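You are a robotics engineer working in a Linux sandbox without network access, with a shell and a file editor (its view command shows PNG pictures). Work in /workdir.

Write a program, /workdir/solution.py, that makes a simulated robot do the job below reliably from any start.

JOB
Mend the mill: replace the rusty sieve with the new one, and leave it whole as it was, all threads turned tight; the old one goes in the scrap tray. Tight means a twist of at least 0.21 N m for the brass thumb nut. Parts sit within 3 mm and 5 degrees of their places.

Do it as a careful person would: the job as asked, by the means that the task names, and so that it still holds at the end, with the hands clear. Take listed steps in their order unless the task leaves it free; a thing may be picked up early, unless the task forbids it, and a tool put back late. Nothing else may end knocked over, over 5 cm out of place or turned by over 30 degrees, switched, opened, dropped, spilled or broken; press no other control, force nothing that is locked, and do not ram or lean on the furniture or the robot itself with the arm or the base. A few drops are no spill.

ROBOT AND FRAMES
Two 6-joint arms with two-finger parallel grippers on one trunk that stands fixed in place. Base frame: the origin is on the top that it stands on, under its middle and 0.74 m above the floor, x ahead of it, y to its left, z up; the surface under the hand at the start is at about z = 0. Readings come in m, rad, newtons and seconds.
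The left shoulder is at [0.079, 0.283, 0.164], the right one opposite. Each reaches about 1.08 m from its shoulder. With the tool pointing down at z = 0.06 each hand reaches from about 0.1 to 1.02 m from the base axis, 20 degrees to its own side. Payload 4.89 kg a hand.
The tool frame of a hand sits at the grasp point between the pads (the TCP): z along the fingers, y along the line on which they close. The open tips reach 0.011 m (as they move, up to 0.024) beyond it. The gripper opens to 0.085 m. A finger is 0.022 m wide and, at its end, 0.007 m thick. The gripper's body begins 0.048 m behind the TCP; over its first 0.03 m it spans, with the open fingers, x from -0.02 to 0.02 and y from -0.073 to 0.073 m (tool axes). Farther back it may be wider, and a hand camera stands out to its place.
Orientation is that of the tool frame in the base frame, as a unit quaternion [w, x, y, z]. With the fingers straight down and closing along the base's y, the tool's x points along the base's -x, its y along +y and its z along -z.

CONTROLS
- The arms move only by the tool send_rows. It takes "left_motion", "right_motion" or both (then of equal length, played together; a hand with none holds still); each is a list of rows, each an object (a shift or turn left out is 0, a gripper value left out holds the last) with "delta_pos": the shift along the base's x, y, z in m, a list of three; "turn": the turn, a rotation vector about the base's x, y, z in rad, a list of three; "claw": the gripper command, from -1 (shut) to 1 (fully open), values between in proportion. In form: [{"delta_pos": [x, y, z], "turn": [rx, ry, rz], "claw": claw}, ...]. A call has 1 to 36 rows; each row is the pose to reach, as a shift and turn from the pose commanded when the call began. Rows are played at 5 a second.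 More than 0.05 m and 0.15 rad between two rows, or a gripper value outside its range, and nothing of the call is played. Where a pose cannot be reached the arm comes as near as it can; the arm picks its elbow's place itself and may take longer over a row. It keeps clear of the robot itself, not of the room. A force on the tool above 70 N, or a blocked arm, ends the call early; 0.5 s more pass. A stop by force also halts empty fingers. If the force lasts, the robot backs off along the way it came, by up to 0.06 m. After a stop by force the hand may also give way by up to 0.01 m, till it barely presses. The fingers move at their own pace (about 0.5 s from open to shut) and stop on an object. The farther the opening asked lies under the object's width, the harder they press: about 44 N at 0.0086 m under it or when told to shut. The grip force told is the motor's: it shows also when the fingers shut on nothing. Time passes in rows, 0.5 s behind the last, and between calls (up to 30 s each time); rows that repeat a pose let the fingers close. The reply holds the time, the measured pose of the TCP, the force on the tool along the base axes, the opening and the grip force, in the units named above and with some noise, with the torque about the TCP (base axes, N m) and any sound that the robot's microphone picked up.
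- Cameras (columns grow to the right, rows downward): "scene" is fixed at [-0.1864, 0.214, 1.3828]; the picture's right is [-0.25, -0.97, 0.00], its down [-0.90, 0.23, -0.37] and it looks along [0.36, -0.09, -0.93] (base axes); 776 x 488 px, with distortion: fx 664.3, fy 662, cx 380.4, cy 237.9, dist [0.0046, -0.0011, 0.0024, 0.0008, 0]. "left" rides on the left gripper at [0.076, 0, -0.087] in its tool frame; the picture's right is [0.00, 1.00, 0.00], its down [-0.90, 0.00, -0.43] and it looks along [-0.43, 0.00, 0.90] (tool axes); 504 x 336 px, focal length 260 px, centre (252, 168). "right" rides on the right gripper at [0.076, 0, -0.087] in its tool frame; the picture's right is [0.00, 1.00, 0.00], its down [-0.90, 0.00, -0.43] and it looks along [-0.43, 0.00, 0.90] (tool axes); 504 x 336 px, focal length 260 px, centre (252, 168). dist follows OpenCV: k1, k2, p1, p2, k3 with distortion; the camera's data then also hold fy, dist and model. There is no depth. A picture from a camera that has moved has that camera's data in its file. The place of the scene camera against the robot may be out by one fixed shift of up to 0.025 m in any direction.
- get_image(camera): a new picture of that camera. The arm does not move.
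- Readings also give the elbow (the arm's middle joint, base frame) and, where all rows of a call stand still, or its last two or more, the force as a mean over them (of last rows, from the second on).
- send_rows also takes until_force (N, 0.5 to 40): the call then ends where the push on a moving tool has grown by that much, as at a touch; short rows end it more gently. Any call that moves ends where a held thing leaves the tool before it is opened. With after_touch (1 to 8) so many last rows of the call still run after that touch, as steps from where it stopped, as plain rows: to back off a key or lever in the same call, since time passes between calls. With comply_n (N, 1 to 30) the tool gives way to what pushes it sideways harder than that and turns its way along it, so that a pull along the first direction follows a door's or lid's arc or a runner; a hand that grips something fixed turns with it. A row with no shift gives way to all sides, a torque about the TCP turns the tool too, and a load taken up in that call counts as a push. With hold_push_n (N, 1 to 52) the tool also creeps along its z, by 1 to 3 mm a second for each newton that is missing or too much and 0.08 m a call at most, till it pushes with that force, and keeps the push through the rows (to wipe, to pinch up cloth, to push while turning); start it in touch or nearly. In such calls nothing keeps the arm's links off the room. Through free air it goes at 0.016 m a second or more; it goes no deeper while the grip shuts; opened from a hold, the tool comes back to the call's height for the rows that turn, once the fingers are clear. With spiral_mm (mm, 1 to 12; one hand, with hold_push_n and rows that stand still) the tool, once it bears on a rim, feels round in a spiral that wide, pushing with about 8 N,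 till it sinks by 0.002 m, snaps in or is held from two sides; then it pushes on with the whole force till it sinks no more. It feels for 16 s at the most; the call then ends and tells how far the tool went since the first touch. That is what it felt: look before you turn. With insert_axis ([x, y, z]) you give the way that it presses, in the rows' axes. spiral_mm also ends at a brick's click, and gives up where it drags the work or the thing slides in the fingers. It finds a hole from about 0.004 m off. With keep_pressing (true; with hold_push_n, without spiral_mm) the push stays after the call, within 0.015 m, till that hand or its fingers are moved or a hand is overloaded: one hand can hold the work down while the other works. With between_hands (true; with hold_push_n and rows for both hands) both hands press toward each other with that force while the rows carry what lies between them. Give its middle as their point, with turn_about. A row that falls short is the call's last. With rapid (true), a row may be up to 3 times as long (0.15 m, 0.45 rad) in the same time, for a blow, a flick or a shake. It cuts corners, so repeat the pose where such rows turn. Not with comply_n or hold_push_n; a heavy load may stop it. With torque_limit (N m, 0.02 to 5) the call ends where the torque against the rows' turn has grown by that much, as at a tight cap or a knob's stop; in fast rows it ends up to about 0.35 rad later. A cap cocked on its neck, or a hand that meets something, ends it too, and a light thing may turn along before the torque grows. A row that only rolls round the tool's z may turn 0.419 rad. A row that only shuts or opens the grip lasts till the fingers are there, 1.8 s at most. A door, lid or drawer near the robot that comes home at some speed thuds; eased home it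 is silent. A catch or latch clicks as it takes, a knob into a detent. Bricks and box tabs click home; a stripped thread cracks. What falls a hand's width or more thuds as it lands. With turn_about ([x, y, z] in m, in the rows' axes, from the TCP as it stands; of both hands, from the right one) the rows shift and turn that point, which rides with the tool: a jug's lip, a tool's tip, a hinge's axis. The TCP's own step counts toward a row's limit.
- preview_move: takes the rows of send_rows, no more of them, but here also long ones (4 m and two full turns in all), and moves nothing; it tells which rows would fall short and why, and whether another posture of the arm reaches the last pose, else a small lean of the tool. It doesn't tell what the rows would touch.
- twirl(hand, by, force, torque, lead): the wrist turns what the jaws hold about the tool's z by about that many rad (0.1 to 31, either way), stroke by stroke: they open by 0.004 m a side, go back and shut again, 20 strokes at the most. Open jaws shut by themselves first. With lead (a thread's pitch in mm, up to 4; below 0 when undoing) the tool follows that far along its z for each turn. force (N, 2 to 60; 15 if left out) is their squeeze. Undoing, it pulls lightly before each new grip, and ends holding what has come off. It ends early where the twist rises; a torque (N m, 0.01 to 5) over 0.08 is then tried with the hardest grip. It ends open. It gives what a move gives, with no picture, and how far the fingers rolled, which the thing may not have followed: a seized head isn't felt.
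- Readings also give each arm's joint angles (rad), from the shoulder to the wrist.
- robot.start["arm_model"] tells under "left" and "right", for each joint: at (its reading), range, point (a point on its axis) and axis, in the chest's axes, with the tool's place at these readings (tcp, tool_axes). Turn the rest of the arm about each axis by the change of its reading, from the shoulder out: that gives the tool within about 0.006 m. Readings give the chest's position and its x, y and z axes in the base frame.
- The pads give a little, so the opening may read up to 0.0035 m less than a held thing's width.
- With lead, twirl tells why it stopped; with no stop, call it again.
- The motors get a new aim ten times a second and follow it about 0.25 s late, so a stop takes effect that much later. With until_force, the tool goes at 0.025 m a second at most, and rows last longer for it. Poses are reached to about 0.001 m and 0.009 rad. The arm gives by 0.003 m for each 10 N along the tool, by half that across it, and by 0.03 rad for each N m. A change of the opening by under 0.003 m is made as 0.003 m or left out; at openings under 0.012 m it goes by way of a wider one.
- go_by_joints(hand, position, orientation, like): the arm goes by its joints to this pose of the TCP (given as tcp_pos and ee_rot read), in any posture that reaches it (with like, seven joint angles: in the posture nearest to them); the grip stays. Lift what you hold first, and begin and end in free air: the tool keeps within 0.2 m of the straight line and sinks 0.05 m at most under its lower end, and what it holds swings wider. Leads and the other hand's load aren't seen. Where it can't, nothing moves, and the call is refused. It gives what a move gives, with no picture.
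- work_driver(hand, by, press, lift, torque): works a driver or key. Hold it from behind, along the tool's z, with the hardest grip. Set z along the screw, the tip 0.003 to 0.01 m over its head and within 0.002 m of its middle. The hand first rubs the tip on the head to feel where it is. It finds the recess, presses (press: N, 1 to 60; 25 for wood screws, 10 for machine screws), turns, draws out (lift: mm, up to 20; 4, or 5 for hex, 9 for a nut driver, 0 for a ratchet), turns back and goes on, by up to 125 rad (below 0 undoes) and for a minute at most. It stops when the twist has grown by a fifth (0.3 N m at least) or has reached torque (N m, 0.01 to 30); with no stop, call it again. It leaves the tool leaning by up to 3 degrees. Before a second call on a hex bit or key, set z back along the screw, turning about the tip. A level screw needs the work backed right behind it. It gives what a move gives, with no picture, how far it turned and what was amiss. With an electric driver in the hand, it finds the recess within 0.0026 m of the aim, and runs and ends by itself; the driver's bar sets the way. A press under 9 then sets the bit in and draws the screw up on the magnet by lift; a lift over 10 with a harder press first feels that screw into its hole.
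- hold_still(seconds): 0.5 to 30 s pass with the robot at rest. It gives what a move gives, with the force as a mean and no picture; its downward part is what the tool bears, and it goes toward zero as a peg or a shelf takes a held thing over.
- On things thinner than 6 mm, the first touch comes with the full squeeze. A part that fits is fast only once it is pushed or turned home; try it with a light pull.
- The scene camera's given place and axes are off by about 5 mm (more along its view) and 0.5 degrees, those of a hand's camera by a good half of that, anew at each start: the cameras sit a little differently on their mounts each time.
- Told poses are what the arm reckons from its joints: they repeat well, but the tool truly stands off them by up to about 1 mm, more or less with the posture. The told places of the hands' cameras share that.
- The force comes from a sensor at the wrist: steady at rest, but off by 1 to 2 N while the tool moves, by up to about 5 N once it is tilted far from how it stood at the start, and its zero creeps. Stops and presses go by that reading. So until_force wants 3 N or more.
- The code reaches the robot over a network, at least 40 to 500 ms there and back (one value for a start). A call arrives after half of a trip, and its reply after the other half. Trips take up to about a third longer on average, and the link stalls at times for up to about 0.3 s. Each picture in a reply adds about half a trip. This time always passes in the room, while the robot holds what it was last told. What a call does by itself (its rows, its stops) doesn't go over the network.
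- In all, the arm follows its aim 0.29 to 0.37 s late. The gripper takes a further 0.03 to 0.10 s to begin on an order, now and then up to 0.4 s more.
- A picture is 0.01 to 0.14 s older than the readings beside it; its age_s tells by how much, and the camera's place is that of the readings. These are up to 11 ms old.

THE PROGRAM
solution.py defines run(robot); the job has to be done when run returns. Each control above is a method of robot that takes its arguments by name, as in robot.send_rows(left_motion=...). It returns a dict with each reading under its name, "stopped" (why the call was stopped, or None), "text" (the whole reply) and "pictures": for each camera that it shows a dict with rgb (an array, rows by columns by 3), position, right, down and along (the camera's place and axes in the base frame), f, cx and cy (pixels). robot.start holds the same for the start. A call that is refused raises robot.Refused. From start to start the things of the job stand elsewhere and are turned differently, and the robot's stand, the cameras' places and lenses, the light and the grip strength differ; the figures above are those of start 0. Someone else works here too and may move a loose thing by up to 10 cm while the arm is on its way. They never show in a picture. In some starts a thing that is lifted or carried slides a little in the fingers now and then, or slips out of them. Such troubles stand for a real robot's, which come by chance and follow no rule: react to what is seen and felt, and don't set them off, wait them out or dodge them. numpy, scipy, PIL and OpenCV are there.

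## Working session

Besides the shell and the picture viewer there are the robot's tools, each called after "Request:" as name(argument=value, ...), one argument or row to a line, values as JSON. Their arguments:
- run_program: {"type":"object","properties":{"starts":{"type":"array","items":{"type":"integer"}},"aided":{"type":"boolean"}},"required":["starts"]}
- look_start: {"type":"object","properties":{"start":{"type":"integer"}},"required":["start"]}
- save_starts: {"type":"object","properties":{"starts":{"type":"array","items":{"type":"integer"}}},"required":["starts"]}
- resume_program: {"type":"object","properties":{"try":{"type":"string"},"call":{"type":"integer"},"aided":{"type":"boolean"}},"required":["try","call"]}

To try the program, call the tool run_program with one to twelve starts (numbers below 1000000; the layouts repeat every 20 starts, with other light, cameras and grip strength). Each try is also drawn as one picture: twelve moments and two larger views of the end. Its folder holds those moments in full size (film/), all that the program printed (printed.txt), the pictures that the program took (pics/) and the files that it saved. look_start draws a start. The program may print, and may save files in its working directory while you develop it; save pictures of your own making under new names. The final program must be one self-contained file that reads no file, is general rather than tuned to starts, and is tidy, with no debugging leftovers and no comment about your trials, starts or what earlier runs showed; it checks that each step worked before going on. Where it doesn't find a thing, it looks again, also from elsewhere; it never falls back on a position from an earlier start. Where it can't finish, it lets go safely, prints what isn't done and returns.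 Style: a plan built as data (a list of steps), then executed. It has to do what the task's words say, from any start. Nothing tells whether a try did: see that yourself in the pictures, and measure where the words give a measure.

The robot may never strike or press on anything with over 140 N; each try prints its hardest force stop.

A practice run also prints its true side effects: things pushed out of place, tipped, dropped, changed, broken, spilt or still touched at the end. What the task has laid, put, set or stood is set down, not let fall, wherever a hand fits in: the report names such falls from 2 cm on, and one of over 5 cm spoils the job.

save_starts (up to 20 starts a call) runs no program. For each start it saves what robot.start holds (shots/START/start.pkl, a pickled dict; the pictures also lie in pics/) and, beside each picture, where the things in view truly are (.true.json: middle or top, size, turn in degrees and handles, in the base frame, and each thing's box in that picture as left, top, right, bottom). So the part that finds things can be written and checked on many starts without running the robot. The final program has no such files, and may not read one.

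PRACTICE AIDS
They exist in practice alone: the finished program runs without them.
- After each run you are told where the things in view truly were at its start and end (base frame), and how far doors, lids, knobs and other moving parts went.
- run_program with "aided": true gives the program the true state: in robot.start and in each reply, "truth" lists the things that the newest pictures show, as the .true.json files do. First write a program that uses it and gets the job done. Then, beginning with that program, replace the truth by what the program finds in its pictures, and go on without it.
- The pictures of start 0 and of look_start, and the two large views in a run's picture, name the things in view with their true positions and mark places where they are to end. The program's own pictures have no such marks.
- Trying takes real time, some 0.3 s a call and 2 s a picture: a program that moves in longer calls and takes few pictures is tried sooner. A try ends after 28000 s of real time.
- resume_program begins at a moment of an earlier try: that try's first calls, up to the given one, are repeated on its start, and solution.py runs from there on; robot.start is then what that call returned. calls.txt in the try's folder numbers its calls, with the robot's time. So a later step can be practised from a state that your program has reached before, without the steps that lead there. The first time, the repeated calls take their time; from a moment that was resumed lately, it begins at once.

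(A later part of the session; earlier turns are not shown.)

```bash
cd /workdir && wc -l src/*.py && cat src/10_geometry.py src/20_parts.py
```

```text
  123 src/10_geometry.py
  208 src/20_parts.py
  227 src/30_vision.py
  193 src/40_arm.py
  115 src/50_room.py
  612 src/60_job.py
 1478 total
"""Mend the vegetable mill: swap its rusty sieve for the new one and build it up again.

The parts are found by matching their outlines in the pictures of the hand cameras. Grips and
paths are chosen against a point model of the work place, so a part that was moved or has slipped
out of the fingers is looked for, set upright where need be, and taken again. PLAN, at the end,
lists the steps. Lengths are in metres; yaw, lean, tilt and bearings are in degrees.
"""
from contextlib import suppress
from dataclasses import dataclass, field, replace
from functools import cached_property, lru_cache
from itertools import islice, product

import cv2
import numpy as np
from scipy.ndimage import map_coordinates
from scipy.optimize import least_squares
from scipy.spatial import cKDTree
from scipy.spatial.transform import Rotation

# ---------------------------------------------------------------- geometry

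X, Y, UP = np.eye(3)
DOWNWARD = np.diag([-1.0, 1.0, -1.0])


def unit(v):
    return v / np.maximum(np.linalg.norm(v, axis=-1, keepdims=True), 1e-12)


def rotation(vector):
    return Rotation.from_rotvec(vector).as_matrix()


def rotation_vector(matrix):
    return Rotation.from_matrix(matrix).as_rotvec()


def turn(axis, degrees):
    return rotation(np.multiply.outer(np.radians(degrees), axis))


def bearing(v):
    return np.degrees(np.arctan2(v[1], v[0]))


def wrap(degrees):
    return (degrees + 180) % 360 - 180


def level_distance(a, b):
    return np.linalg.norm((a - b)[..., :2], axis=-1)


def polar(radius, degrees, z=0.0):
    a = np.radians(degrees)
    return np.stack(np.broadcast_arrays(radius * np.cos(a), radius * np.sin(a), z), -1)


def lattice(half, step):
    """Points of a regular grid about the origin, with the given half extent along each axis."""
    ticks = [np.arange(-round(h / step), round(h / step) + 1) * step for h in half]
    return np.stack(np.meshgrid(*ticks, indexing='ij'), -1).reshape(-1, len(half))


class Pose:
    """A rigid placement, or a stack of them: pose @ pose chains two, pose(points) carries points along."""

    def __init__(self, p=(0, 0, 0), r=np.eye(3)):
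        self.p = np.array(p, float)
        self.r = np.array(np.broadcast_to(r, self.p.shape + (3,)), float)

    @staticmethod
    def stack(poses):
        return Pose([pose.p for pose in poses], [pose.r for pose in poses])

    def __getitem__(self, index):
        return Pose(self.p[index], self.r[index])

    def __call__(self, points):
        return np.asarray(points) @ self.r.swapaxes(-1, -2) + (self.p if self.p.ndim == 1 else self.p[:, None])

    def __matmul__(self, other):
        return Pose(self.p + np.einsum('...ij,...j->...i', self.r, other.p), self.r @ other.r)

    def __add__(self, shift):
        return Pose(self.p + shift, self.r)

    @property
    def inverse(self):
        return Pose(-np.einsum('...i,...ij->...j', self.p, self.r), self.r.swapaxes(-1, -2))

    @property
    def z(self):
        return self.p[..., 2]

    @property
    def yaw(self):
        return bearing(self.r[:, 0])

    @property
    def tilt(self):
        return np.degrees(np.arccos(np.clip(self.r[..., 2, 2], -1, 1)))

    def at_height(self, z):
        return Pose([*self.p[:2], z], self.r)

    def backed(self, distance):
        return self + self.r[:, 2] * -distance

    def nudged(self, change, pivot=np.zeros(3)):
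        """Shifted by change[:3] and turned by change[3:], in the outer axes, about its own point pivot."""
        r = rotation(change[..., 3:]) @ self.r
        return Pose(self.p + change[..., :3] + np.einsum('...ij,...j->...i', self.r - r, pivot), r)


def upright(p, yaw=0.0):
    return Pose(p, turn(UP, yaw))


def pointing_down(yaw=0.0, lean=0.0):
    """Tool axes with the fingers down. The hand leans toward the bearing yaw, away from its camera."""
    return turn(UP, yaw) @ turn(Y, lean) @ DOWNWARD

# ---------------------------------------------------------------- the things of the job

BOARD_Z, TRAY_FLOOR_Z = 0.012, 0.016
RIM_RADIUS, RIM_Z = 0.100, 0.117
BOWL_WALL = [0.044, 0.060, RIM_Z], [0.058, 0.058, 0.098]    # heights, radii
POST_TOP = 0.158
HANDLE_Z = 0.107
THREAD_LENGTH, PITCH = 0.008, 0.00125
SIDES = unit(lattice((1, 1, 1), 0.25)[np.abs(lattice((1, 1, 1), 0.25)).max(1) == 1])


def ring(radius, z):
    """Points and tangents of a level circle."""
    degrees = np.linspace(0, 360, int(np.clip(radius * 2500, 16, 120)), endpoint=False)
    return polar(radius, degrees, z), polar(1, degrees + 90)


def stroke(corners, step=0.003):
    """Points and tangents of a polyline."""
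    points, tangents = [], []
    for a, b in zip(np.array(corners[:-1]), np.array(corners[1:])):
        count = max(1, round(np.linalg.norm(b - a) / step))
        points.append(a + np.outer((np.arange(count) + 0.5) / count, b - a))
        tangents.append(np.tile(unit(b - a), (count, 1)))
    return np.vstack(points), np.vstack(tangents)


def square(half, z, corner=0.0):
    """Points and tangents of a level square, without the ends of its sides."""
    points, tangents = stroke([(half, corner - half, z), (half, half - corner, z)], 0.005)
    quarters = Pose(np.zeros((4, 3)), turn(UP, np.arange(4) * 90))
    return quarters(points).reshape(-1, 3), quarters(tangents).reshape(-1, 3)


def lathe(*profile, step=0.006):
    """Points on the round surface that has this profile of (radius, z) corners."""
    corners = [(radius, 0, z) for radius, z in profile]
    return np.vstack([polar(radius, np.linspace(0, 360, 4 + int(2 * np.pi * radius / step), endpoint=False), z)
                      for radius, _, z in [*corners, *stroke(corners, step)[0]]])


@dataclass(eq=False)
class Grip:
    """A way to hold a part. Its poses are given in the frame of the part."""
    tool: Pose              # the tool as it holds the part
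    thickness: float        # what the jaws then span
    cost: float
    play: float = 0.018     # by how much the open jaws are wider
    entry: Pose = None      # the tool as it comes to the part, if a finger first has to hoist that
    hoist: Pose = Pose()    # where this brings the part

    def __post_init__(self):
        self.entry = self.entry or self.tool

    @property
    def opening(self):
        return self.thickness + self.play

    @property
    def squeeze(self):
        return max(self.thickness - 0.009, 0.0)


def grips_across(height, thickness, yaws, leans, touches):
    """Grips across a round section. Leans, and touches (x and z of the section on the pads), come best first."""
    return [Grip(Pose((0, 0, height), pointing_down(yaw, lean)) @ Pose((-x, 0, -z)), thickness,
                 0.3 * (lean != leans[0]) + 0.1 * (lean < 0) + 0.2 * rank)
            for yaw, lean, (rank, (x, z)) in product(yaws, leans, enumerate(touches))]


@dataclass(eq=False)
class Shape:
    """A thing in its own frame: z up its axis, the origin under its middle."""
    name: str
    colour: str
    patch: np.ndarray                             # points that show the colour
    body: np.ndarray                              # points on its surface
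    edges: list                                   # (points, tangents) of its sharp edges
    rounds: list = field(default_factory=list)    # cylinders on the axis: (radius, bottom, top)
    balls: list = field(default_factory=list)     # (centre, radius)
    screens: list = field(default_factory=list)   # points on pieces that stand out and hide other things
    grips: list = field(default_factory=list)
    seat: float = 0.0                             # its height in the mill
    rest_tilts: tuple = (0,)                      # tilts at which it may be put down, best first
    yaw_shows: bool = False

    @cached_property
    def middle(self):
        return (self.body.min(0) + self.body.max(0)) / 2

    @cached_property
    def sketches(self):
        """Its outline from each of SIDES, thinned to one length."""
        outlines = [np.array(self.outline(self.middle + 0.2 * side)) for side in SIDES]
        return np.array([lines[:, np.linspace(0, lines.shape[1] - 1, 90).astype(int)] for lines in outlines])

    def outline(self, eye):
        """Points and tangents of the edges and silhouettes that can be seen from eye."""
        pieces = list(self.edges)
        for radius, bottom, top in self.rounds:
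            if (top - bottom) * np.hypot(*eye[:2]) > 0.003 * np.linalg.norm(eye):
                spread = np.degrees(np.arccos(min(1.0, radius / np.hypot(*eye[:2]))))
                for side in (bearing(eye) - spread, bearing(eye) + spread):
                    pieces.append(stroke([polar(radius, side, bottom), polar(radius, side, top)]))
        for centre, radius in self.balls:
            sight = unit(eye - centre)
            across = unit(np.cross(sight, X if abs(sight[0]) < 0.9 else Y))
            axes = np.array([across, np.cross(sight, across), sight])
            points, tangents = ring(radius, 0.0)
            pieces.append((centre + points @ axes, tangents @ axes))
        points, tangents = (np.vstack(column) for column in zip(*pieces))
        seen = ~self.hides(points, eye)
        return points[seen], tangents[seen]

    def hides(self, points, eye, slack=0.0004):
        ray = eye - points
        hidden = np.zeros(len(points), bool)
        rise = np.where(np.abs(ray[:, 2]) < 1e-9, 1e-9, ray[:, 2])
        nearest = -np.sum(points[:, :2] * ray[:, :2], 1) / np.maximum(np.sum(ray[:, :2] ** 2, 1), 1e-12)
        for radius, bottom, top in self.rounds:
            ends = np.sort([(bottom + slack - points[:, 2]) / rise, (top - slack - points[:, 2]) / rise], 0)
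            first, last = np.maximum(ends[0], 0), np.minimum(ends[1], 1)
            passing = points + ray * np.minimum(np.maximum(nearest, first), last)[:, None]
            hidden |= (first < last) & (np.hypot(passing[:, 0], passing[:, 1]) < radius - slack)
        for centre, radius in self.balls:
            along = np.maximum(np.sum((centre - points) * unit(ray), 1), 0)
            hidden |= np.linalg.norm(points + unit(ray) * along[:, None] - centre, axis=1) < radius - slack
        return hidden


ALL_ROUND = np.arange(0, 360, 30)


def rim_grip(yaw, roll, hoist, depth, gap):
    """A pinch on the rim of a sieve that lies hub down. One finger comes in depth under the rim, at a gap from it,
    and hoists it about the far side of the rim."""
    frame, axes = upright(0.002 * UP, yaw), turn(Y, -90) @ turn(UP, roll)
    tip = Pose(r=turn(Y, hoist))
    entry = Pose(0.054 * X, tip.r) @ Pose((0.0235 - depth, 0, gap - 0.009), axes)
    return Grip(frame @ Pose(0.062 * X, axes), 0.004, 3.0 + hoist / 100 + 0.2 * (depth < 0.01) + 0.2 * (gap < 0.003),
                entry=frame @ entry, hoist=frame @ Pose(-0.054 * X) @ tip @ Pose(0.054 * X) @ frame.inverse)


RIM_GRIPS = [rim_grip(*numbers) for numbers in
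             product(range(0, 360, 15), (-90, 90), (10, 22, 35), (0.013, 0.008), (0.004, 0.0015))]


def sieve_shape(name, colour):
    return Shape(name, colour,
                 patch=np.vstack([polar(radius, ALL_ROUND, 0.002) for radius in (0.025, 0.042)]),
                 body=lathe((0.054, 0.0), (0.054, 0.004), (0.050, 0.002), (0.010, 0.002), (0.010, 0.024)),
                 edges=[ring(0.0544, 0.0025), ring(0.0508, 0.003), ring(0.0102, 0.024), ring(0.010, 0.002),
                        ring(0.0038, 0.024), ring(0.0038, 0.0), ring(0.053, 0.0)],
                 rounds=[(0.0544, 0.0, 0.0025), (0.0102, 0.002, 0.024)],
                 grips=RIM_GRIPS + grips_across(0.0167, 0.020, ALL_ROUND, (30, 0, 15, 45, 60, -15, -30, -45, -60),
                                                [(0, 0.0154), (0, 0.019)]),
                 seat=0.048, rest_tilts=(0, 30, 50))


OLD_SIEVE = sieve_shape('rusty sieve', 'rust')
NEW_SIEVE = sieve_shape('new sieve', 'white')

NUT = Shape('thumb nut', 'brass',
            patch=polar(0.010, ALL_ROUND, 0.012),
            body=lathe((0.008, 0.0), (0.008, 0.007), (0.0158, 0.007), (0.0158, 0.017), (0.005, 0.017)),
            edges=[ring(0.0151, 0.017), ring(0.0159, 0.0075), ring(0.004, 0.017), ring(0.004, 0.0),
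                   ring(0.008, 0.0), ring(0.008, 0.0075)],
            rounds=[(0.0151, 0.015, 0.017), (0.0159, 0.0075, 0.0158), (0.008, 0.0, 0.0075)],
            grips=grips_across(0.012, 0.032, ALL_ROUND, (0, *range(-165, 181, 15)),
                               [(0, 0.016), (0, 0.020), (0.007, 0.020), (-0.007, 0.020)]),
            seat=0.138, rest_tilts=(0, 44, 70, 90))

BLADE_DEGREES = np.linspace(-102, 170, 55)
BLADE = polar(0.0493, BLADE_DEGREES, np.interp(BLADE_DEGREES, [75, 110, 140, 170], [0.001, 0.004, 0.0115, 0.023]))
LEVER = [stroke([(0.010, y, 0.078), (0.062, y, 0.078)]) for y in (-0.007, 0.007)]
KNOB = np.array([0.07, 0.0, 0.110])
KNOB_BODY = lathe((0.008, 0.076), (0.0115, 0.112), (0.005, 0.120)) + KNOB * X
CRANK = Shape('crank', 'red',
              patch=KNOB - np.outer(np.linspace(-0.004, 0.022, 6), UP),
              body=np.vstack([lathe((0.0125, 0.0), (0.0125, 0.019), (0.010, 0.019), (0.010, 0.0845)),
                              *(BLADE * [share, share, 1] for share in (0.5, 0.75, 1)),
                              *(points for points, _ in LEVER), KNOB_BODY]),
              edges=[ring(0.0102, 0.0845), ring(0.004, 0.0845), *LEVER,
                     stroke([BLADE[0] * [0.3, 0.3, 1], *BLADE, BLADE[-1] * [0.3, 0.3, 1]], 0.004)],
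              rounds=[(0.0125, 0.0, 0.019), (0.0102, 0.019, 0.0845)],
              balls=[(KNOB, 0.0115)],
              screens=[np.vstack([points for points, _ in LEVER]), KNOB_BODY],
              grips=(grips_across(0.0686, 0.020, (0, 180), (0,), [(0, 0.0154)])
                     + grips_across(0.050, 0.020, ALL_ROUND, (0, *range(-135, 136, 15)), [(0, 0.012)])),
              seat=0.054, rest_tilts=(0, 25, 110), yaw_shows=True)

# The mill's x points along its handle.
HANDLE = Pose(HANDLE_Z * UP, turn(Y, 90))(lathe((0.0125, 0.105), (0.0125, 0.205)))
LEG = np.vstack([lathe((0.007, BOARD_Z), (0.007, 0.018)) + 0.094 * X,
                 *(stroke([(0.094, y, 0.018), (0.062, y, 0.062)])[0] for y in (-0.003, 0.003))])
MILL = Shape('mill', 'white',
             patch=polar(0.085, ALL_ROUND, 0.096),
             body=np.vstack([lathe((0.059, 0.044), (0.059, 0.060), (RIM_RADIUS, RIM_Z), step=0.004),
                             lathe((0.054, 0.044), (0.004, 0.044), (0.004, POST_TOP)),
                             *(LEG @ turn(UP, degrees).T for degrees in (0, 120, 240)), HANDLE]),
             edges=[ring(RIM_RADIUS, RIM_Z), ring(RIM_RADIUS - 0.0036, RIM_Z), ring(0.0033, POST_TOP)],
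             screens=[HANDLE])

TRAY = Shape('scrap tray', 'blue',
             patch=lattice((0.06, 0.06, 0), 0.03),
             body=np.vstack([square(0.080, z)[0] for z in (0.0, 0.007, 0.014)]),
             edges=[square(0.080, 0.012, 0.015)], yaw_shows=True)
```

```bash
cd /workdir && cat src/30_vision.py
```

```text
# ---------------------------------------------------------------- seeing


def ramp(value, low, high):
    return np.clip((value - low) / (high - low), 0, 1)


# How much a pixel has a colour, from the logarithms of red over green and of green over blue.
COLOURS = {
    'brass': lambda rg, gb: ramp(gb - 0.6 * rg, 0.32, 0.46),
    'rust': lambda rg, gb: ramp(rg - 0.4 * gb, 0.16, 0.26) * ramp(rg - gb, 0.55, 0.40),
    'red': lambda rg, gb: ramp(rg - gb, 0.35, 0.60),
    'white': lambda rg, gb: ramp(np.hypot(rg, gb), 0.26, 0.14),
    'blue': lambda rg, gb: ramp(gb, -0.10, -0.25),
}


def finger_boxes(width):
    """The fingers and their links as boxes (low corner, high corner) in the tool frame."""
    inner = width / 2
    tip = np.interp(width, [0.02, 0.04, 0.06, 0.085], [0.0235, 0.022, 0.0185, 0.0105])
    elbow = np.interp(width, [0.02, 0.04, 0.085], [0.066, 0.069, 0.074])
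    boxes = np.array([((-0.011, inner, tip - 0.012), (0.011, inner + 0.008, tip)),
                      ((-0.011, inner, tip - 0.038), (0.011, inner + 0.013, tip - 0.006)),
                      ((-0.014, inner, tip - 0.052), (0.014, inner + 0.029, tip - 0.036)),
                      ((-0.018, inner / 2, tip - 0.072), (0.018, (inner + 0.031 + elbow) / 2, tip - 0.052)),
                      ((-0.018, inner / 2, tip - 0.104), (0.018, elbow, tip - 0.072))])
    return np.vstack([boxes, np.sort(boxes * [1, -1, 1], axis=1)])


def corners_of(box):
    return np.array(list(product(*box.T)))


def past_bowl(mill, eye, points):
    """Whether the bowl leaves the points in sight of an eye above its rim."""
    height = points[..., 2]
    share = (RIM_Z - height) / np.maximum(eye[2] - height, 1e-6)
    through_mouth = level_distance(points + (eye - points) * share[..., None], mill.p) < RIM_RADIUS
    inside = level_distance(points, mill.p) < np.interp(height, *BOWL_WALL, left=0)
    return (height > RIM_Z - 0.002) | (eye[2] < RIM_Z + 0.02) | (through_mouth == inside)


def told_camera(picture):
    return Pose(picture['position'], np.column_stack([picture[axis] for axis in ('right', 'down', 'along')]))


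class View:
    """A picture of a hand camera, with its edges and its colours. mount corrects the camera's told place."""

    def __init__(self, picture, tool, width, mount, mill=None):
        self.told = told_camera(picture)
        self.camera = self.told @ Pose().nudged(mount)
        self.focal, self.centre = picture['f'], np.array([picture['cx'], picture['cy']]) - 0.5
        self.mill = mill
        tone = np.log(cv2.GaussianBlur(picture['rgb'].astype(np.float32), (0, 0), 0.7) + 20)
        red, green, blue = np.moveaxis(tone, -1, 0)
        self.colour = {name: rule(red - green, green - blue) for name, rule in COLOURS.items()}
        bands = np.dstack([(red + green + blue) / 3, red - green, green - blue])
        dx, dy = (cv2.Scharr(bands, -1, *order, scale=1 / 32) for order in ((1, 0), (0, 1)))
        xx, xy, yy = self.tensor = (dx * dx).sum(2), (dx * dy).sum(2), (dy * dy).sum(2)
        self.grain = np.dstack([xx - yy, 2 * xy]) / (xx + yy + 0.025 ** 2)[..., None]
        self.clear = np.pad(np.ones(np.subtract(red.shape, 6), np.uint8), 3)
        for box in finger_boxes(width):
            self.mask(tool(corners_of(box)))

    def mask(self, points):
        """Leave out what the body with these points hides."""
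        if self.camera.inverse(points)[:, 2].min() > 0.005:
            hull = cv2.convexHull(self.project(points).astype(np.int32))
            cv2.fillConvexPoly(self.clear, hull, 0)
            cv2.polylines(self.clear, [hull], True, 0, 5)

    def project(self, points):
        local = self.camera.inverse(points)
        return self.centre + self.focal * local[..., :2] / np.maximum(local[..., 2:], 0.005)

    def read(self, image, pixels):
        height, width = self.clear.shape
        columns, rows = np.moveaxis(np.rint(pixels).astype(int), -1, 0)
        return image[np.clip(rows, 0, height - 1), np.clip(columns, 0, width - 1)]

    def sees(self, points):
        """Whether points are in the picture, neither masked nor hidden by the wall of the bowl."""
        seen = self.read(self.clear, self.project(points)) > 0
        return seen if self.mill is None else seen & past_bowl(self.mill, self.camera.p, points)

    def tint(self, colour, points):
        """How much of the colour the points show, and whether they are seen."""
        seen = self.sees(points)
        return self.read(self.colour[colour], self.project(points)) * seen, seen

    def normals(self, points, tangents):
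        along = unit(self.project(points + 1e-4 * tangents) - self.project(points))
        return np.stack([-along[..., 1], along[..., 0]], -1)

    def outline(self, shape, pose):
        points, tangents = shape.outline(pose.inverse(self.camera.p))
        return pose(points), tangents @ pose.r.T

    def evidence(self, shape, poses, blur):
        """For each of the poses: edge agreement, share of the outline in sight, and the same two for its colour."""
        eyes = np.einsum('ni,nij->nj', self.camera.p - poses.p, poses.r) - shape.middle
        points, tangents = shape.sketches[(eyes @ SIDES.T).argmax(1)].swapaxes(0, 1)
        points, tangents = poses(points), tangents @ poses.r.swapaxes(1, 2)
        nx, ny = np.moveaxis(self.normals(points, tangents), -1, 0)
        seen = self.sees(points)
        grain = self.read(cv2.GaussianBlur(self.grain, (0, 0), blur), self.project(points))
        edges = (grain[..., 0] * (nx * nx - ny * ny) + grain[..., 1] * 2 * nx * ny) * seen
        return [values.mean(1) for values in (edges, seen, *self.tint(shape.colour, poses(shape.patch)))]

    def nearest_edges(self, pixels, normals, reach):
        """Along each normal: the distance to the best edge within reach, and how sure that edge is."""
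        steps = np.arange(-reach - 0.5, reach + 0.6, 0.5)
        probes = pixels[:, None] + steps[:, None] * normals[:, None]
        xx, xy, yy = (map_coordinates(part, [probes[..., 1], probes[..., 0]], order=1) for part in self.tensor)
        nx, ny = normals[:, :1], normals[:, 1:]
        across = np.maximum(xx * nx * nx + 2 * xy * nx * ny + yy * ny * ny, 0)
        slope, aligned = np.sqrt(across), ramp(across / (xx + yy + 0.012 ** 2), 0.5, 0.9)
        before, here, after = slope[:, :-2], slope[:, 1:-1], slope[:, 2:]
        merit = np.sqrt(here) * aligned[:, 1:-1] * ((here > before) & (here >= after))
        merit = merit * np.exp(-0.5 * (steps[1:-1] / reach) ** 2)
        pick = np.arange(len(pixels)), merit.argmax(1)
        bend = np.maximum(2 * here[pick] - before[pick] - after[pick], 1e-6)
        distance = steps[1:-1][pick[1]] + 0.25 * np.clip((after[pick] - before[pick]) / bend, -1, 1)
        return distance, aligned[:, 1:-1][pick] * (merit[pick] > 0)


def snap(scene, doubt, reaches=(4, 3, 2, 2)):
    """Fit numbers, each with its doubt, so that outlines fall on edges. scene(numbers) yields (view, shape, pose)."""
    doubt = np.array(doubt, float)
    scaled = np.zeros(len(doubt))
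    for reach in reaches:
        matches = []
        for view, shape, pose in scene(scaled * doubt):
            points, tangents = view.outline(shape, pose)
            pixels, normals = view.project(points), view.normals(points, tangents)
            distance, sure = view.nearest_edges(pixels, normals, reach)
            matches.append((pose.inverse(points), pixels + distance[:, None] * normals, normals,
                            np.sqrt(sure) * view.sees(points)))

        def misfit(numbers):
            gaps = np.concatenate([weight * np.sum((view.project(pose(own)) - goal) * normals, 1)
                                   for (view, _, pose), (own, goal, normals, weight)
                                   in zip(scene(numbers * doubt), matches)])
            soft = reach / 3
            return np.r_[np.sign(gaps) * soft * np.sqrt(np.log1p((gaps / soft) ** 2)), 1.5 * numbers]

        scaled = least_squares(misfit, scaled, method='lm', max_nfev=12 * (len(doubt) + 1)).x
    return scaled * doubt


def merits(shape, views, poses, blur=0.3):
    """How well the pictures bear out the shape at each of the poses, by its edges and by its colour."""
    edges, seen, tint, shown = np.hstack([sum(np.array(view.evidence(shape, poses[first:first + 2000], blur))
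                                              for view in views) for first in range(0, len(poses.p), 2000)])
    least = 0.5 * len(views)
    return edges / np.maximum(seen, least) + 0.25 / max(blur, 1) * tint / np.maximum(shown, least)


@dataclass
class Match:
    pose: Pose
    merit: float


def refine(shape, views, poses, doubt):
    """The best fit from poses that are nearly right. doubt holds that in the three shifts and three turns."""
    free = np.flatnonzero(doubt)
    fits = []
    for pose in poses:
        def moved(numbers):
            return pose.nudged(np.eye(6)[:, free] @ numbers, shape.middle * UP)

        fits.append(moved(snap(lambda numbers: [(view, shape, moved(numbers)) for view in views],
                               np.array(doubt)[free])))
    merit = merits(shape, views, Pose.stack(fits))
    return Match(fits[merit.argmax()], merit.max())


def search(shape, views, pose, half, yaws=(0,), height_doubt=0.0):
    """The best match of the shape when it is shifted within half of the pose and turned about the vertical."""
    distance = min(np.linalg.norm(view.camera.p - pose.p) for view in views)
    shifts = lattice(half, max(0.0015, 2.5 * distance / views[0].focal))
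    poses = Pose(np.tile(pose.p + shifts, (len(yaws), 1)), np.repeat(turn(UP, yaws) @ pose.r, len(shifts), 0))
    best = np.argsort(-merits(shape, views, poses, blur=1.0))[:3]
    return refine(shape, views, poses[best], [0.003, 0.003, height_doubt, 0, 0, 0.05 * shape.yaw_shows])


def coloured_cells(shape, views, centre, half, step):
    """Cells about centre, and how much of the shape's colour the pictures agree on for each."""
    cells = centre + lattice(half, step)
    tint, seen = sum(np.array(view.tint(shape.colour, cells), float) for view in views)
    return cells, tint / np.maximum(seen, min(2, len(views)))


def plausibility(shape, views, poses, blur=0.3):
    """The merits of the poses, less for those that reach into the table or out through the wall of the bowl."""
    body, mill = poses(shape.body[::7]), views[0].mill
    radius, height = level_distance(body, mill.p), body[..., 2]
    beyond = ((radius - np.interp(height, *BOWL_WALL)) * (height > BOWL_WALL[0][0]) * (height < RIM_Z)).max(1)
    in_bowl = (radius.mean(1) < 0.075) & (np.abs(height.mean(1) - 0.07) < 0.025)
    return (merits(shape, views, poses, blur) - 10 * np.maximum(-height.min(1), 0)
            - 25 * np.maximum(beyond - 0.002, 0) * in_bowl)


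def hunt(shape, views, centre, half, chance):
    """The best match of the shape in any attitude: random poses on its colour, the best of which are improved."""
    cells, votes = coloured_cells(shape, views, centre, half, 0.004)
    odds = votes ** 6 + 1e-9
    count = 24000
    turns = Rotation.random(count, chance).as_matrix()
    turns[::4] = turn(UP, chance.uniform(0, 360, count // 4))
    anchors = np.einsum('nij,nj->ni', turns, chance.choice(shape.patch, count))
    poses = Pose(chance.choice(cells, count, p=odds / odds.sum()) - anchors, turns)
    size = np.ptp(shape.body, axis=0).max()
    for keep, blur, stride in ((240, 3.0, 0.006), (160, 3.0, 0.005), (80, 2.0, 0.004), (40, 2.0, 0.003),
                               (20, 1.0, 0.002), (10, 1.0, 0.001)):
        poses = poses[np.argsort(-plausibility(shape, views, poses, blur))[:keep]]
        brood = poses[np.repeat(np.arange(keep), 30)]
        change = chance.normal(size=(keep * 30, 6)) * stride * np.repeat([0.5, 2 / size], 3)
        change[::30] = 0
        brood = brood.nudged(change, chance.choice(shape.body, keep * 30))
        poses = brood[np.arange(keep) * 30 + plausibility(shape, views, brood, blur).reshape(keep, 30).argmax(1)]
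    fits = Pose.stack([refine(shape, views, [pose], [0.003] * 3 + [0.1] * 3).pose for pose in poses])
    merit = plausibility(shape, views, fits)
    return Match(fits[merit.argmax()], merit.max())
```

```bash
cd /workdir && cat src/40_arm.py src/50_room.py
```

```text
# ---------------------------------------------------------------- the arms

SAFE_Z = 0.215      # with the TCP this high, the hand is clear of all things of the job
STANDOFF = 0.04     # the last stretch to a grip runs along the fingers
WRIST_RADIUS = 0.065

# The palm, the body of the gripper, its plug, its camera and the wrist, as boxes in the tool frame.
HAND_BOXES = np.array([((-0.020, -0.038, -0.078), (0.020, 0.038, -0.048)),
                       ((-0.030, -0.038, -0.100), (0.030, 0.038, -0.078)),
                       ((-0.038, -0.038, -0.200), (0.038, 0.038, -0.100)),
                       ((-0.055, -0.018, -0.122), (-0.030, 0.018, -0.085)),
                       ((0.030, -0.015, -0.135), (0.098, 0.015, -0.084)),
                       ((-0.060, -0.060, -0.320), (0.060, 0.060, -0.200))])


def hand_gap(tools, width, cloud, floor=-np.inf):
    """The least distance that the hand, at any of the tool poses, keeps from the cloud and the floor."""
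    boxes = np.vstack([finger_boxes(width), HAND_BOXES])
    local = tools.inverse(cloud).reshape(-1, 3)
    local = local[np.abs(local[:, :2]).max(1) < 0.13]
    gaps = [np.linalg.norm(np.maximum(np.maximum(low - local, local - high), 0), axis=1).min(initial=0.03)
            for low, high in boxes]
    return min(*gaps, tools(np.vstack([corners_of(box) for box in boxes]))[..., 2].min() - floor)


class Trouble(Exception):
    """Something did not go as it should. The step may be tried again."""


class Dropped(Trouble):
    """The part has left the fingers."""


@dataclass
class Load:
    shape: Shape
    grip: Grip
    pose: Pose      # in the tool frame


class Arm:
    """One arm: its last readings, the pose that it was told to take, and its moves."""

    def __init__(self, robot, side):
        self.robot, self.side, self.sign = robot, side, 1 if side == 'left' else -1
        self.read(robot.start)
        self.aim = self.pose
        self.eye = self.pose.inverse @ told_camera(robot.start['pictures'][side])
        self.mount = np.zeros(6)
        self.load = None
        self.base = np.array(robot.start['arm_model'][side]['point'][0])
        self.middle_yaw = -30 * self.sign
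        self.home = Pose((0.42, 0.42 * self.sign, 0.36), DOWNWARD)

    def read(self, reply):
        w, *vector = reply[f'{self.side}_ee_rot']
        self.pose = Pose(reply[f'{self.side}_tcp_pos'], Rotation.from_quat([*vector, w]).as_matrix())
        self.width = reply[f'{self.side}_width']
        self.force = np.array(reply[f'{self.side}_contact_force'])
        self.wrist = -self.sign * reply[f'{self.side}_joint angles'][6]

    def yaw_of(self, tools):
        """The hand's turn about the vertical, counted the way round that the wrist can go."""
        r = tools.r @ DOWNWARD
        yaw = bearing((r[..., 0, 0] + r[..., 1, 1], r[..., 1, 0] - r[..., 0, 1]))
        return self.middle_yaw + wrap(yaw - self.middle_yaw)

    def wrist_joints(self, tools):
        """The middles of the three joints of the wrist."""
        along = tools.r[..., 2]
        last = tools.p - 0.242 * along
        aside = np.degrees(np.arcsin(0.134 / np.maximum(level_distance(last, self.base), 0.134)))
        axis = polar(1, bearing((last - self.base).T) + self.sign * aside + 90)
        middle = last - 0.100 * unit(np.cross(along, axis))
        return np.array([middle + 0.127 * self.sign * axis, middle, last])

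    def strain(self, tools):
        """How awkward the tool poses are for this arm."""
        lean, twist = 180 - tools.tilt, np.abs(self.yaw_of(tools) - self.middle_yaw)
        nearest, _, lowest = self.wrist_joints(tools).min(0).T
        cost = ((np.maximum(lean - 30, 0) / 30) ** 2 + 0.3 * (twist / 150) ** 2 - 2 * self.sign * tools.p[..., 1]
                + 20 * np.maximum(0.08 - nearest, 0))
        return np.where((lean > 70) | (twist > 150) | (lowest < BOARD_Z + WRIST_RADIUS), np.inf, cost)

    def route(self, start, goal, step, sweep=8):
        """Poses that lead from start to goal, at most step and sweep degrees apart."""
        yaws = np.array([self.yaw_of(start), self.yaw_of(goal)])
        leans = rotation_vector(turn(UP, -yaws) @ np.array([start.r, goal.r]) @ DOWNWARD)
        angle = np.ptp(yaws) + np.degrees(np.linalg.norm(leans[1] - leans[0]))
        count = int(np.ceil(max(np.linalg.norm(goal.p - start.p) / step, angle / sweep, 1)))
        shares = np.linspace([1, 0], [0, 1], count + 1)[1:]
        return list(Pose(shares @ [start.p, goal.p], turn(UP, shares @ yaws) @ rotation(shares @ leans) @ DOWNWARD))

    def rows(self, poses):
        rows, last = [], np.zeros(3)
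        for pose in poses:
            short = rotation_vector(pose.r @ self.aim.r.T)
            last = min(short, short - 2 * np.pi * unit(short), key=lambda vector: np.linalg.norm(vector - last))
            rows.append({'delta_pos': (pose.p - self.aim.p).tolist(), 'turn': last.tolist()})
        return rows

    def reaches(self, waypoints):
        legs = zip([self.aim, *waypoints], waypoints)
        rows = self.rows([pose for start, goal in legs for pose in self.route(start, goal, 0.3, 45)])
        try:
            return 'every row is in reach' in self.robot.preview_move(**{f'{self.side}_motion': rows})['text']
        except self.robot.Refused:
            return False

    def send(self, poses, width=None, **options):
        """Play the poses as one call. Tells whether the last one was reached."""
        claw = {} if width is None else {'claw': float(np.clip(2 * width / 0.085 - 1, -1, 1))}
        reply = self.robot.send_rows(**{f'{self.side}_motion': [row | claw for row in self.rows(poses)]}, **options)
        self.read(reply)
        miss = self.pose.inverse @ poses[-1]
        arrived = not (reply['stopped'] or 'hold_push_n' in options or np.linalg.norm(miss.p) > 0.008
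                       or np.linalg.norm(rotation_vector(miss.r)) > 0.1)
        self.aim = poses[-1] if arrived else self.pose
        if self.load and ('left the tool' in (reply['stopped'] or '') or not self.grips(self.load.grip)):
            raise Dropped(f'the {self.load.shape.name} slipped out of the fingers')
        return arrived

    def grips(self, grip):
        return grip.thickness - 0.0055 < self.width < grip.thickness + 0.005

    def move(self, goal, step=0.04, width=None, **options):
        """Go straight to the goal. Tells whether it was reached."""
        poses = self.route(self.aim, goal, step) + [goal]
        return all(self.send(poses[first:first + 36], width, **options) for first in range(0, len(poses), 36))

    def go(self, goal, step=0.04, width=None, **options):
        if not self.move(goal, step, width, **options):
            raise Trouble(f'the {self.side} hand was held up on its way')

    def rise(self):
        if self.aim.z < SAFE_Z - 0.002:
            self.move(self.aim.at_height(SAFE_Z), 0.03)

    def travel(self, goal, width=None):
        """Up to the safe height, across, and warily down to the goal."""
        self.rise()
        self.go(goal.at_height(max(goal.z, SAFE_Z)), width=width)
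        if goal.z < SAFE_Z:
            self.go(goal, 0.01, until_force=6)

    @property
    def parked(self):
        return np.linalg.norm(self.aim.p - self.home.p) < 0.02

    def park(self):
        if not self.parked:
            self.travel(self.home)

    def trim(self, goal):
        """Take out what the arm misses the goal by."""
        if level_distance(self.pose.p, goal.p) > 0.0005:
            self.aim = Pose(self.pose.p, goal.r)
            self.go(goal, 0.01)

    def sink(self, z):
        """Lower the load along the post till the TCP is at z, feeling round for the hole where it bears on a rim."""
        for attempt in range(9):
            before = self.pose.z
            self.move(self.aim.at_height(z - 0.007), 0.003, until_force=6 if attempt else 3.5)
            note(f'sink above seat {(self.pose.z - z) * 1000:.1f}')  #DEV
            if self.pose.z < z + 0.0045:
                return True
            if self.pose.z > before - 0.001:
                self.send([self.aim] * 5, hold_push_n=5, spiral_mm=4, insert_axis=[0, 0, -1])
                if self.pose.z > before - 0.003:
                    break
        return False

    def jaws(self, width):
        self.send([self.aim], width)

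    def roll(self, angle, pace=0.4, advance=0.0, **options):
        """Turn about the fingers' axis by angle (rad, clockwise from above) while advancing along it."""
        shares = np.linspace(0, 1, 2 + int(abs(angle) / pace))[1:]
        return self.send([self.aim @ Pose(advance * share * UP, rotation(angle * share * UP)) for share in shares],
                         **options)

    def twirl(self, **options):
        reply = self.robot.twirl(hand=self.side, **options)
        self.read(reply)
        self.aim = self.pose
        return reply['text']

    def looking_at(self, point, distance, yaw, lean):
        """The tool pose that shows the point in the middle of the camera's picture."""
        axes = pointing_down(self.middle_yaw - self.sign * yaw, lean)
        return Pose(point - axes @ self.eye(distance * UP), axes)

# ---------------------------------------------------------------- the work place

# Keep-out face beyond the mill, where the leaflet stands, and the patch of board kept for loose parts.
BEYOND = lattice((0, 0.36, 0.135), 0.015) @ np.array([X, Y, UP + 0.37 * X]) + (0.30, 0, 0.135)
SPOTS = lattice((0.06, 0.26, 0), 0.02) + (0.10, 0, BOARD_Z)


class Room:
    """Where the things are believed to be, and the grips and ways that have room among them."""

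    def __init__(self):
        self.places = {}
        self.origin = None

    @property
    def mill(self):
        return self.places[MILL]

    def cloud(self, without=None):
        bodies = [pose(shape.body) for shape, pose in self.places.items() if shape is not without]
        return np.vstack([self.origin + BEYOND, *bodies])

    def on_post(self, pose):
        return level_distance(pose.p, self.mill.p) < 0.005 and pose.tilt < 8 and pose.z > 0.04

    def assembly(self):
        return [shape for shape, pose in self.places.items() if shape is MILL or self.on_post(pose)]

    def shift_mill(self, point):
        """Put the mill, with all that is on its post, on the vertical through the point."""
        shift = (point - self.mill.p) * (1, 1, 0)
        for shape in self.assembly():
            self.places[shape] += shift

    def in_bowl(self, shape, pose):
        middle = pose(shape.middle)
        return level_distance(middle, self.mill.p) < RIM_RADIUS and middle[2] > 0.045

    def in_tray(self, points):
        return np.abs(self.places[TRAY].inverse(points)[..., :2]).max() < 0.075

    def floor(self, point):
        """The height of the board, or of the tray's floor, under the point."""
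        return TRAY_FLOOR_Z if self.in_tray(point) else BOARD_Z

    def stood(self, shape, pose):
        """The pose made exactly upright on what bears it, or None if the part isn't standing so."""
        if self.on_post(pose):
            heights = [np.clip(pose.z, shape.seat, shape.seat + THREAD_LENGTH * (shape is NUT))]
        else:
            heights = [self.floor(pose.p), 0.0]
        for z in heights:
            if pose.tilt < 10 and abs(pose.z - z) < 0.005:
                return upright(pose.at_height(z).p, pose.yaw)
        return None

    def free_spots(self, shape, count=3):
        """Spots on the board for the part: roomy, near, and rather not on the side of the mill's handle."""
        spots = self.origin + SPOTS
        room = cKDTree(self.cloud(shape)[:, :2]).query(spots[:, :2])[0] - np.hypot(*shape.body.T[:2]).max()
        merit = (np.minimum(room, 0.05) - 0.05 * level_distance(spots, self.places[shape].p)
                 - 0.03 * (SPOTS[:, 1] * self.mill.r[1, 0] > -0.01))
        chosen = []
        for spot in spots[np.argsort(-merit)]:
            if len(chosen) < count and all(level_distance(spot, other) > 0.05 for other in chosen):
                chosen.append(spot)
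        return chosen

    def grip_room(self, arm, shape, grip, pose, tool):
        """The gap that the arm keeps from other things on its way to or from the tool pose at a part."""
        standoff, body, others = tool.backed(STANDOFF), pose(shape.body), self.cloud(shape)
        floor = 0.0005 + (self.floor(tool.p) if body[:, 2].min() > BOARD_Z / 2 else 0.0)
        near = Pose.stack([tool, tool.backed(STANDOFF / 2)])
        rises = np.arange(0, max(SAFE_Z - standoff.z, 0.01), 0.03)
        far = Pose.stack([standoff + rise * UP for rise in rises])
        gap = np.inf
        for tools in (near, far):
            gap = min(gap, hand_gap(tools, grip.opening, others))
            if gap <= 0 or hand_gap(tools, grip.opening, body, floor) < 0.0005:
                return 0.0
        held = Pose.stack([pose @ grip.tool])
        if hand_gap(held, grip.thickness + 0.002, body) < 0.0005:
            return 0.0
        return min(gap, np.linalg.norm(others - arm.wrist_joints(tool)[:2, None], axis=2).min() - WRIST_RADIUS)

    def way(self, arm, load, start, rest):
        """Tool poses that take the load from the tool pose start to above its rest: (way out, pose above), or None."""
        shape, end = load.shape, rest @ load.pose.inverse
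        body, others = load.pose(shape.body), self.cloud(load.shape)
        tree = cKDTree(others)

        def lifted(tool, level):
            return tool + max(level - tool(body)[:, 2].min(), 0.001) * UP

        def crowding(*corners):
            tools = Pose.stack([pose for a, b in zip(corners, corners[1:]) for pose in arm.route(a, b, 0.006)])
            points = tools(body[::2])
            gaps = np.r_[tree.query(points, distance_upper_bound=0.007)[0].ravel(),
                         points[..., 2].min() - BOARD_Z + 0.007, hand_gap(tools[::3], load.grip.thickness, others)]
            return np.maximum(0.006 - gaps, 0).sum()

        if not self.on_post(rest) and crowding(end + 0.008 * UP, end + 0.06 * UP) > 0:
            return None
        over_post = self.in_bowl(shape, start @ load.pose) or self.on_post(rest)
        for level in np.array([0.05, 0.09, 0.13, POST_TOP + 0.008, 0.19, 0.22])[3 * over_post:]:
            exits = [[lifted(start, level)]]
            if not self.on_post(start @ load.pose) and crowding(start, *exits[0]) > 0:
                for rise, shift, degrees in product((0.006, 0.03), (0.02, 0.05), range(0, 360, 45)):
                    aside = start + polar(shift, degrees, rise)
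                    exits.append([start + rise * UP, aside, lifted(aside, level)])
            out = min(exits, key=lambda poses: crowding(start, *poses) + 0.002 * len(poses))
            if crowding(out[-1], lifted(end, level)) == 0:
                return out, lifted(end, level)
        return None
```

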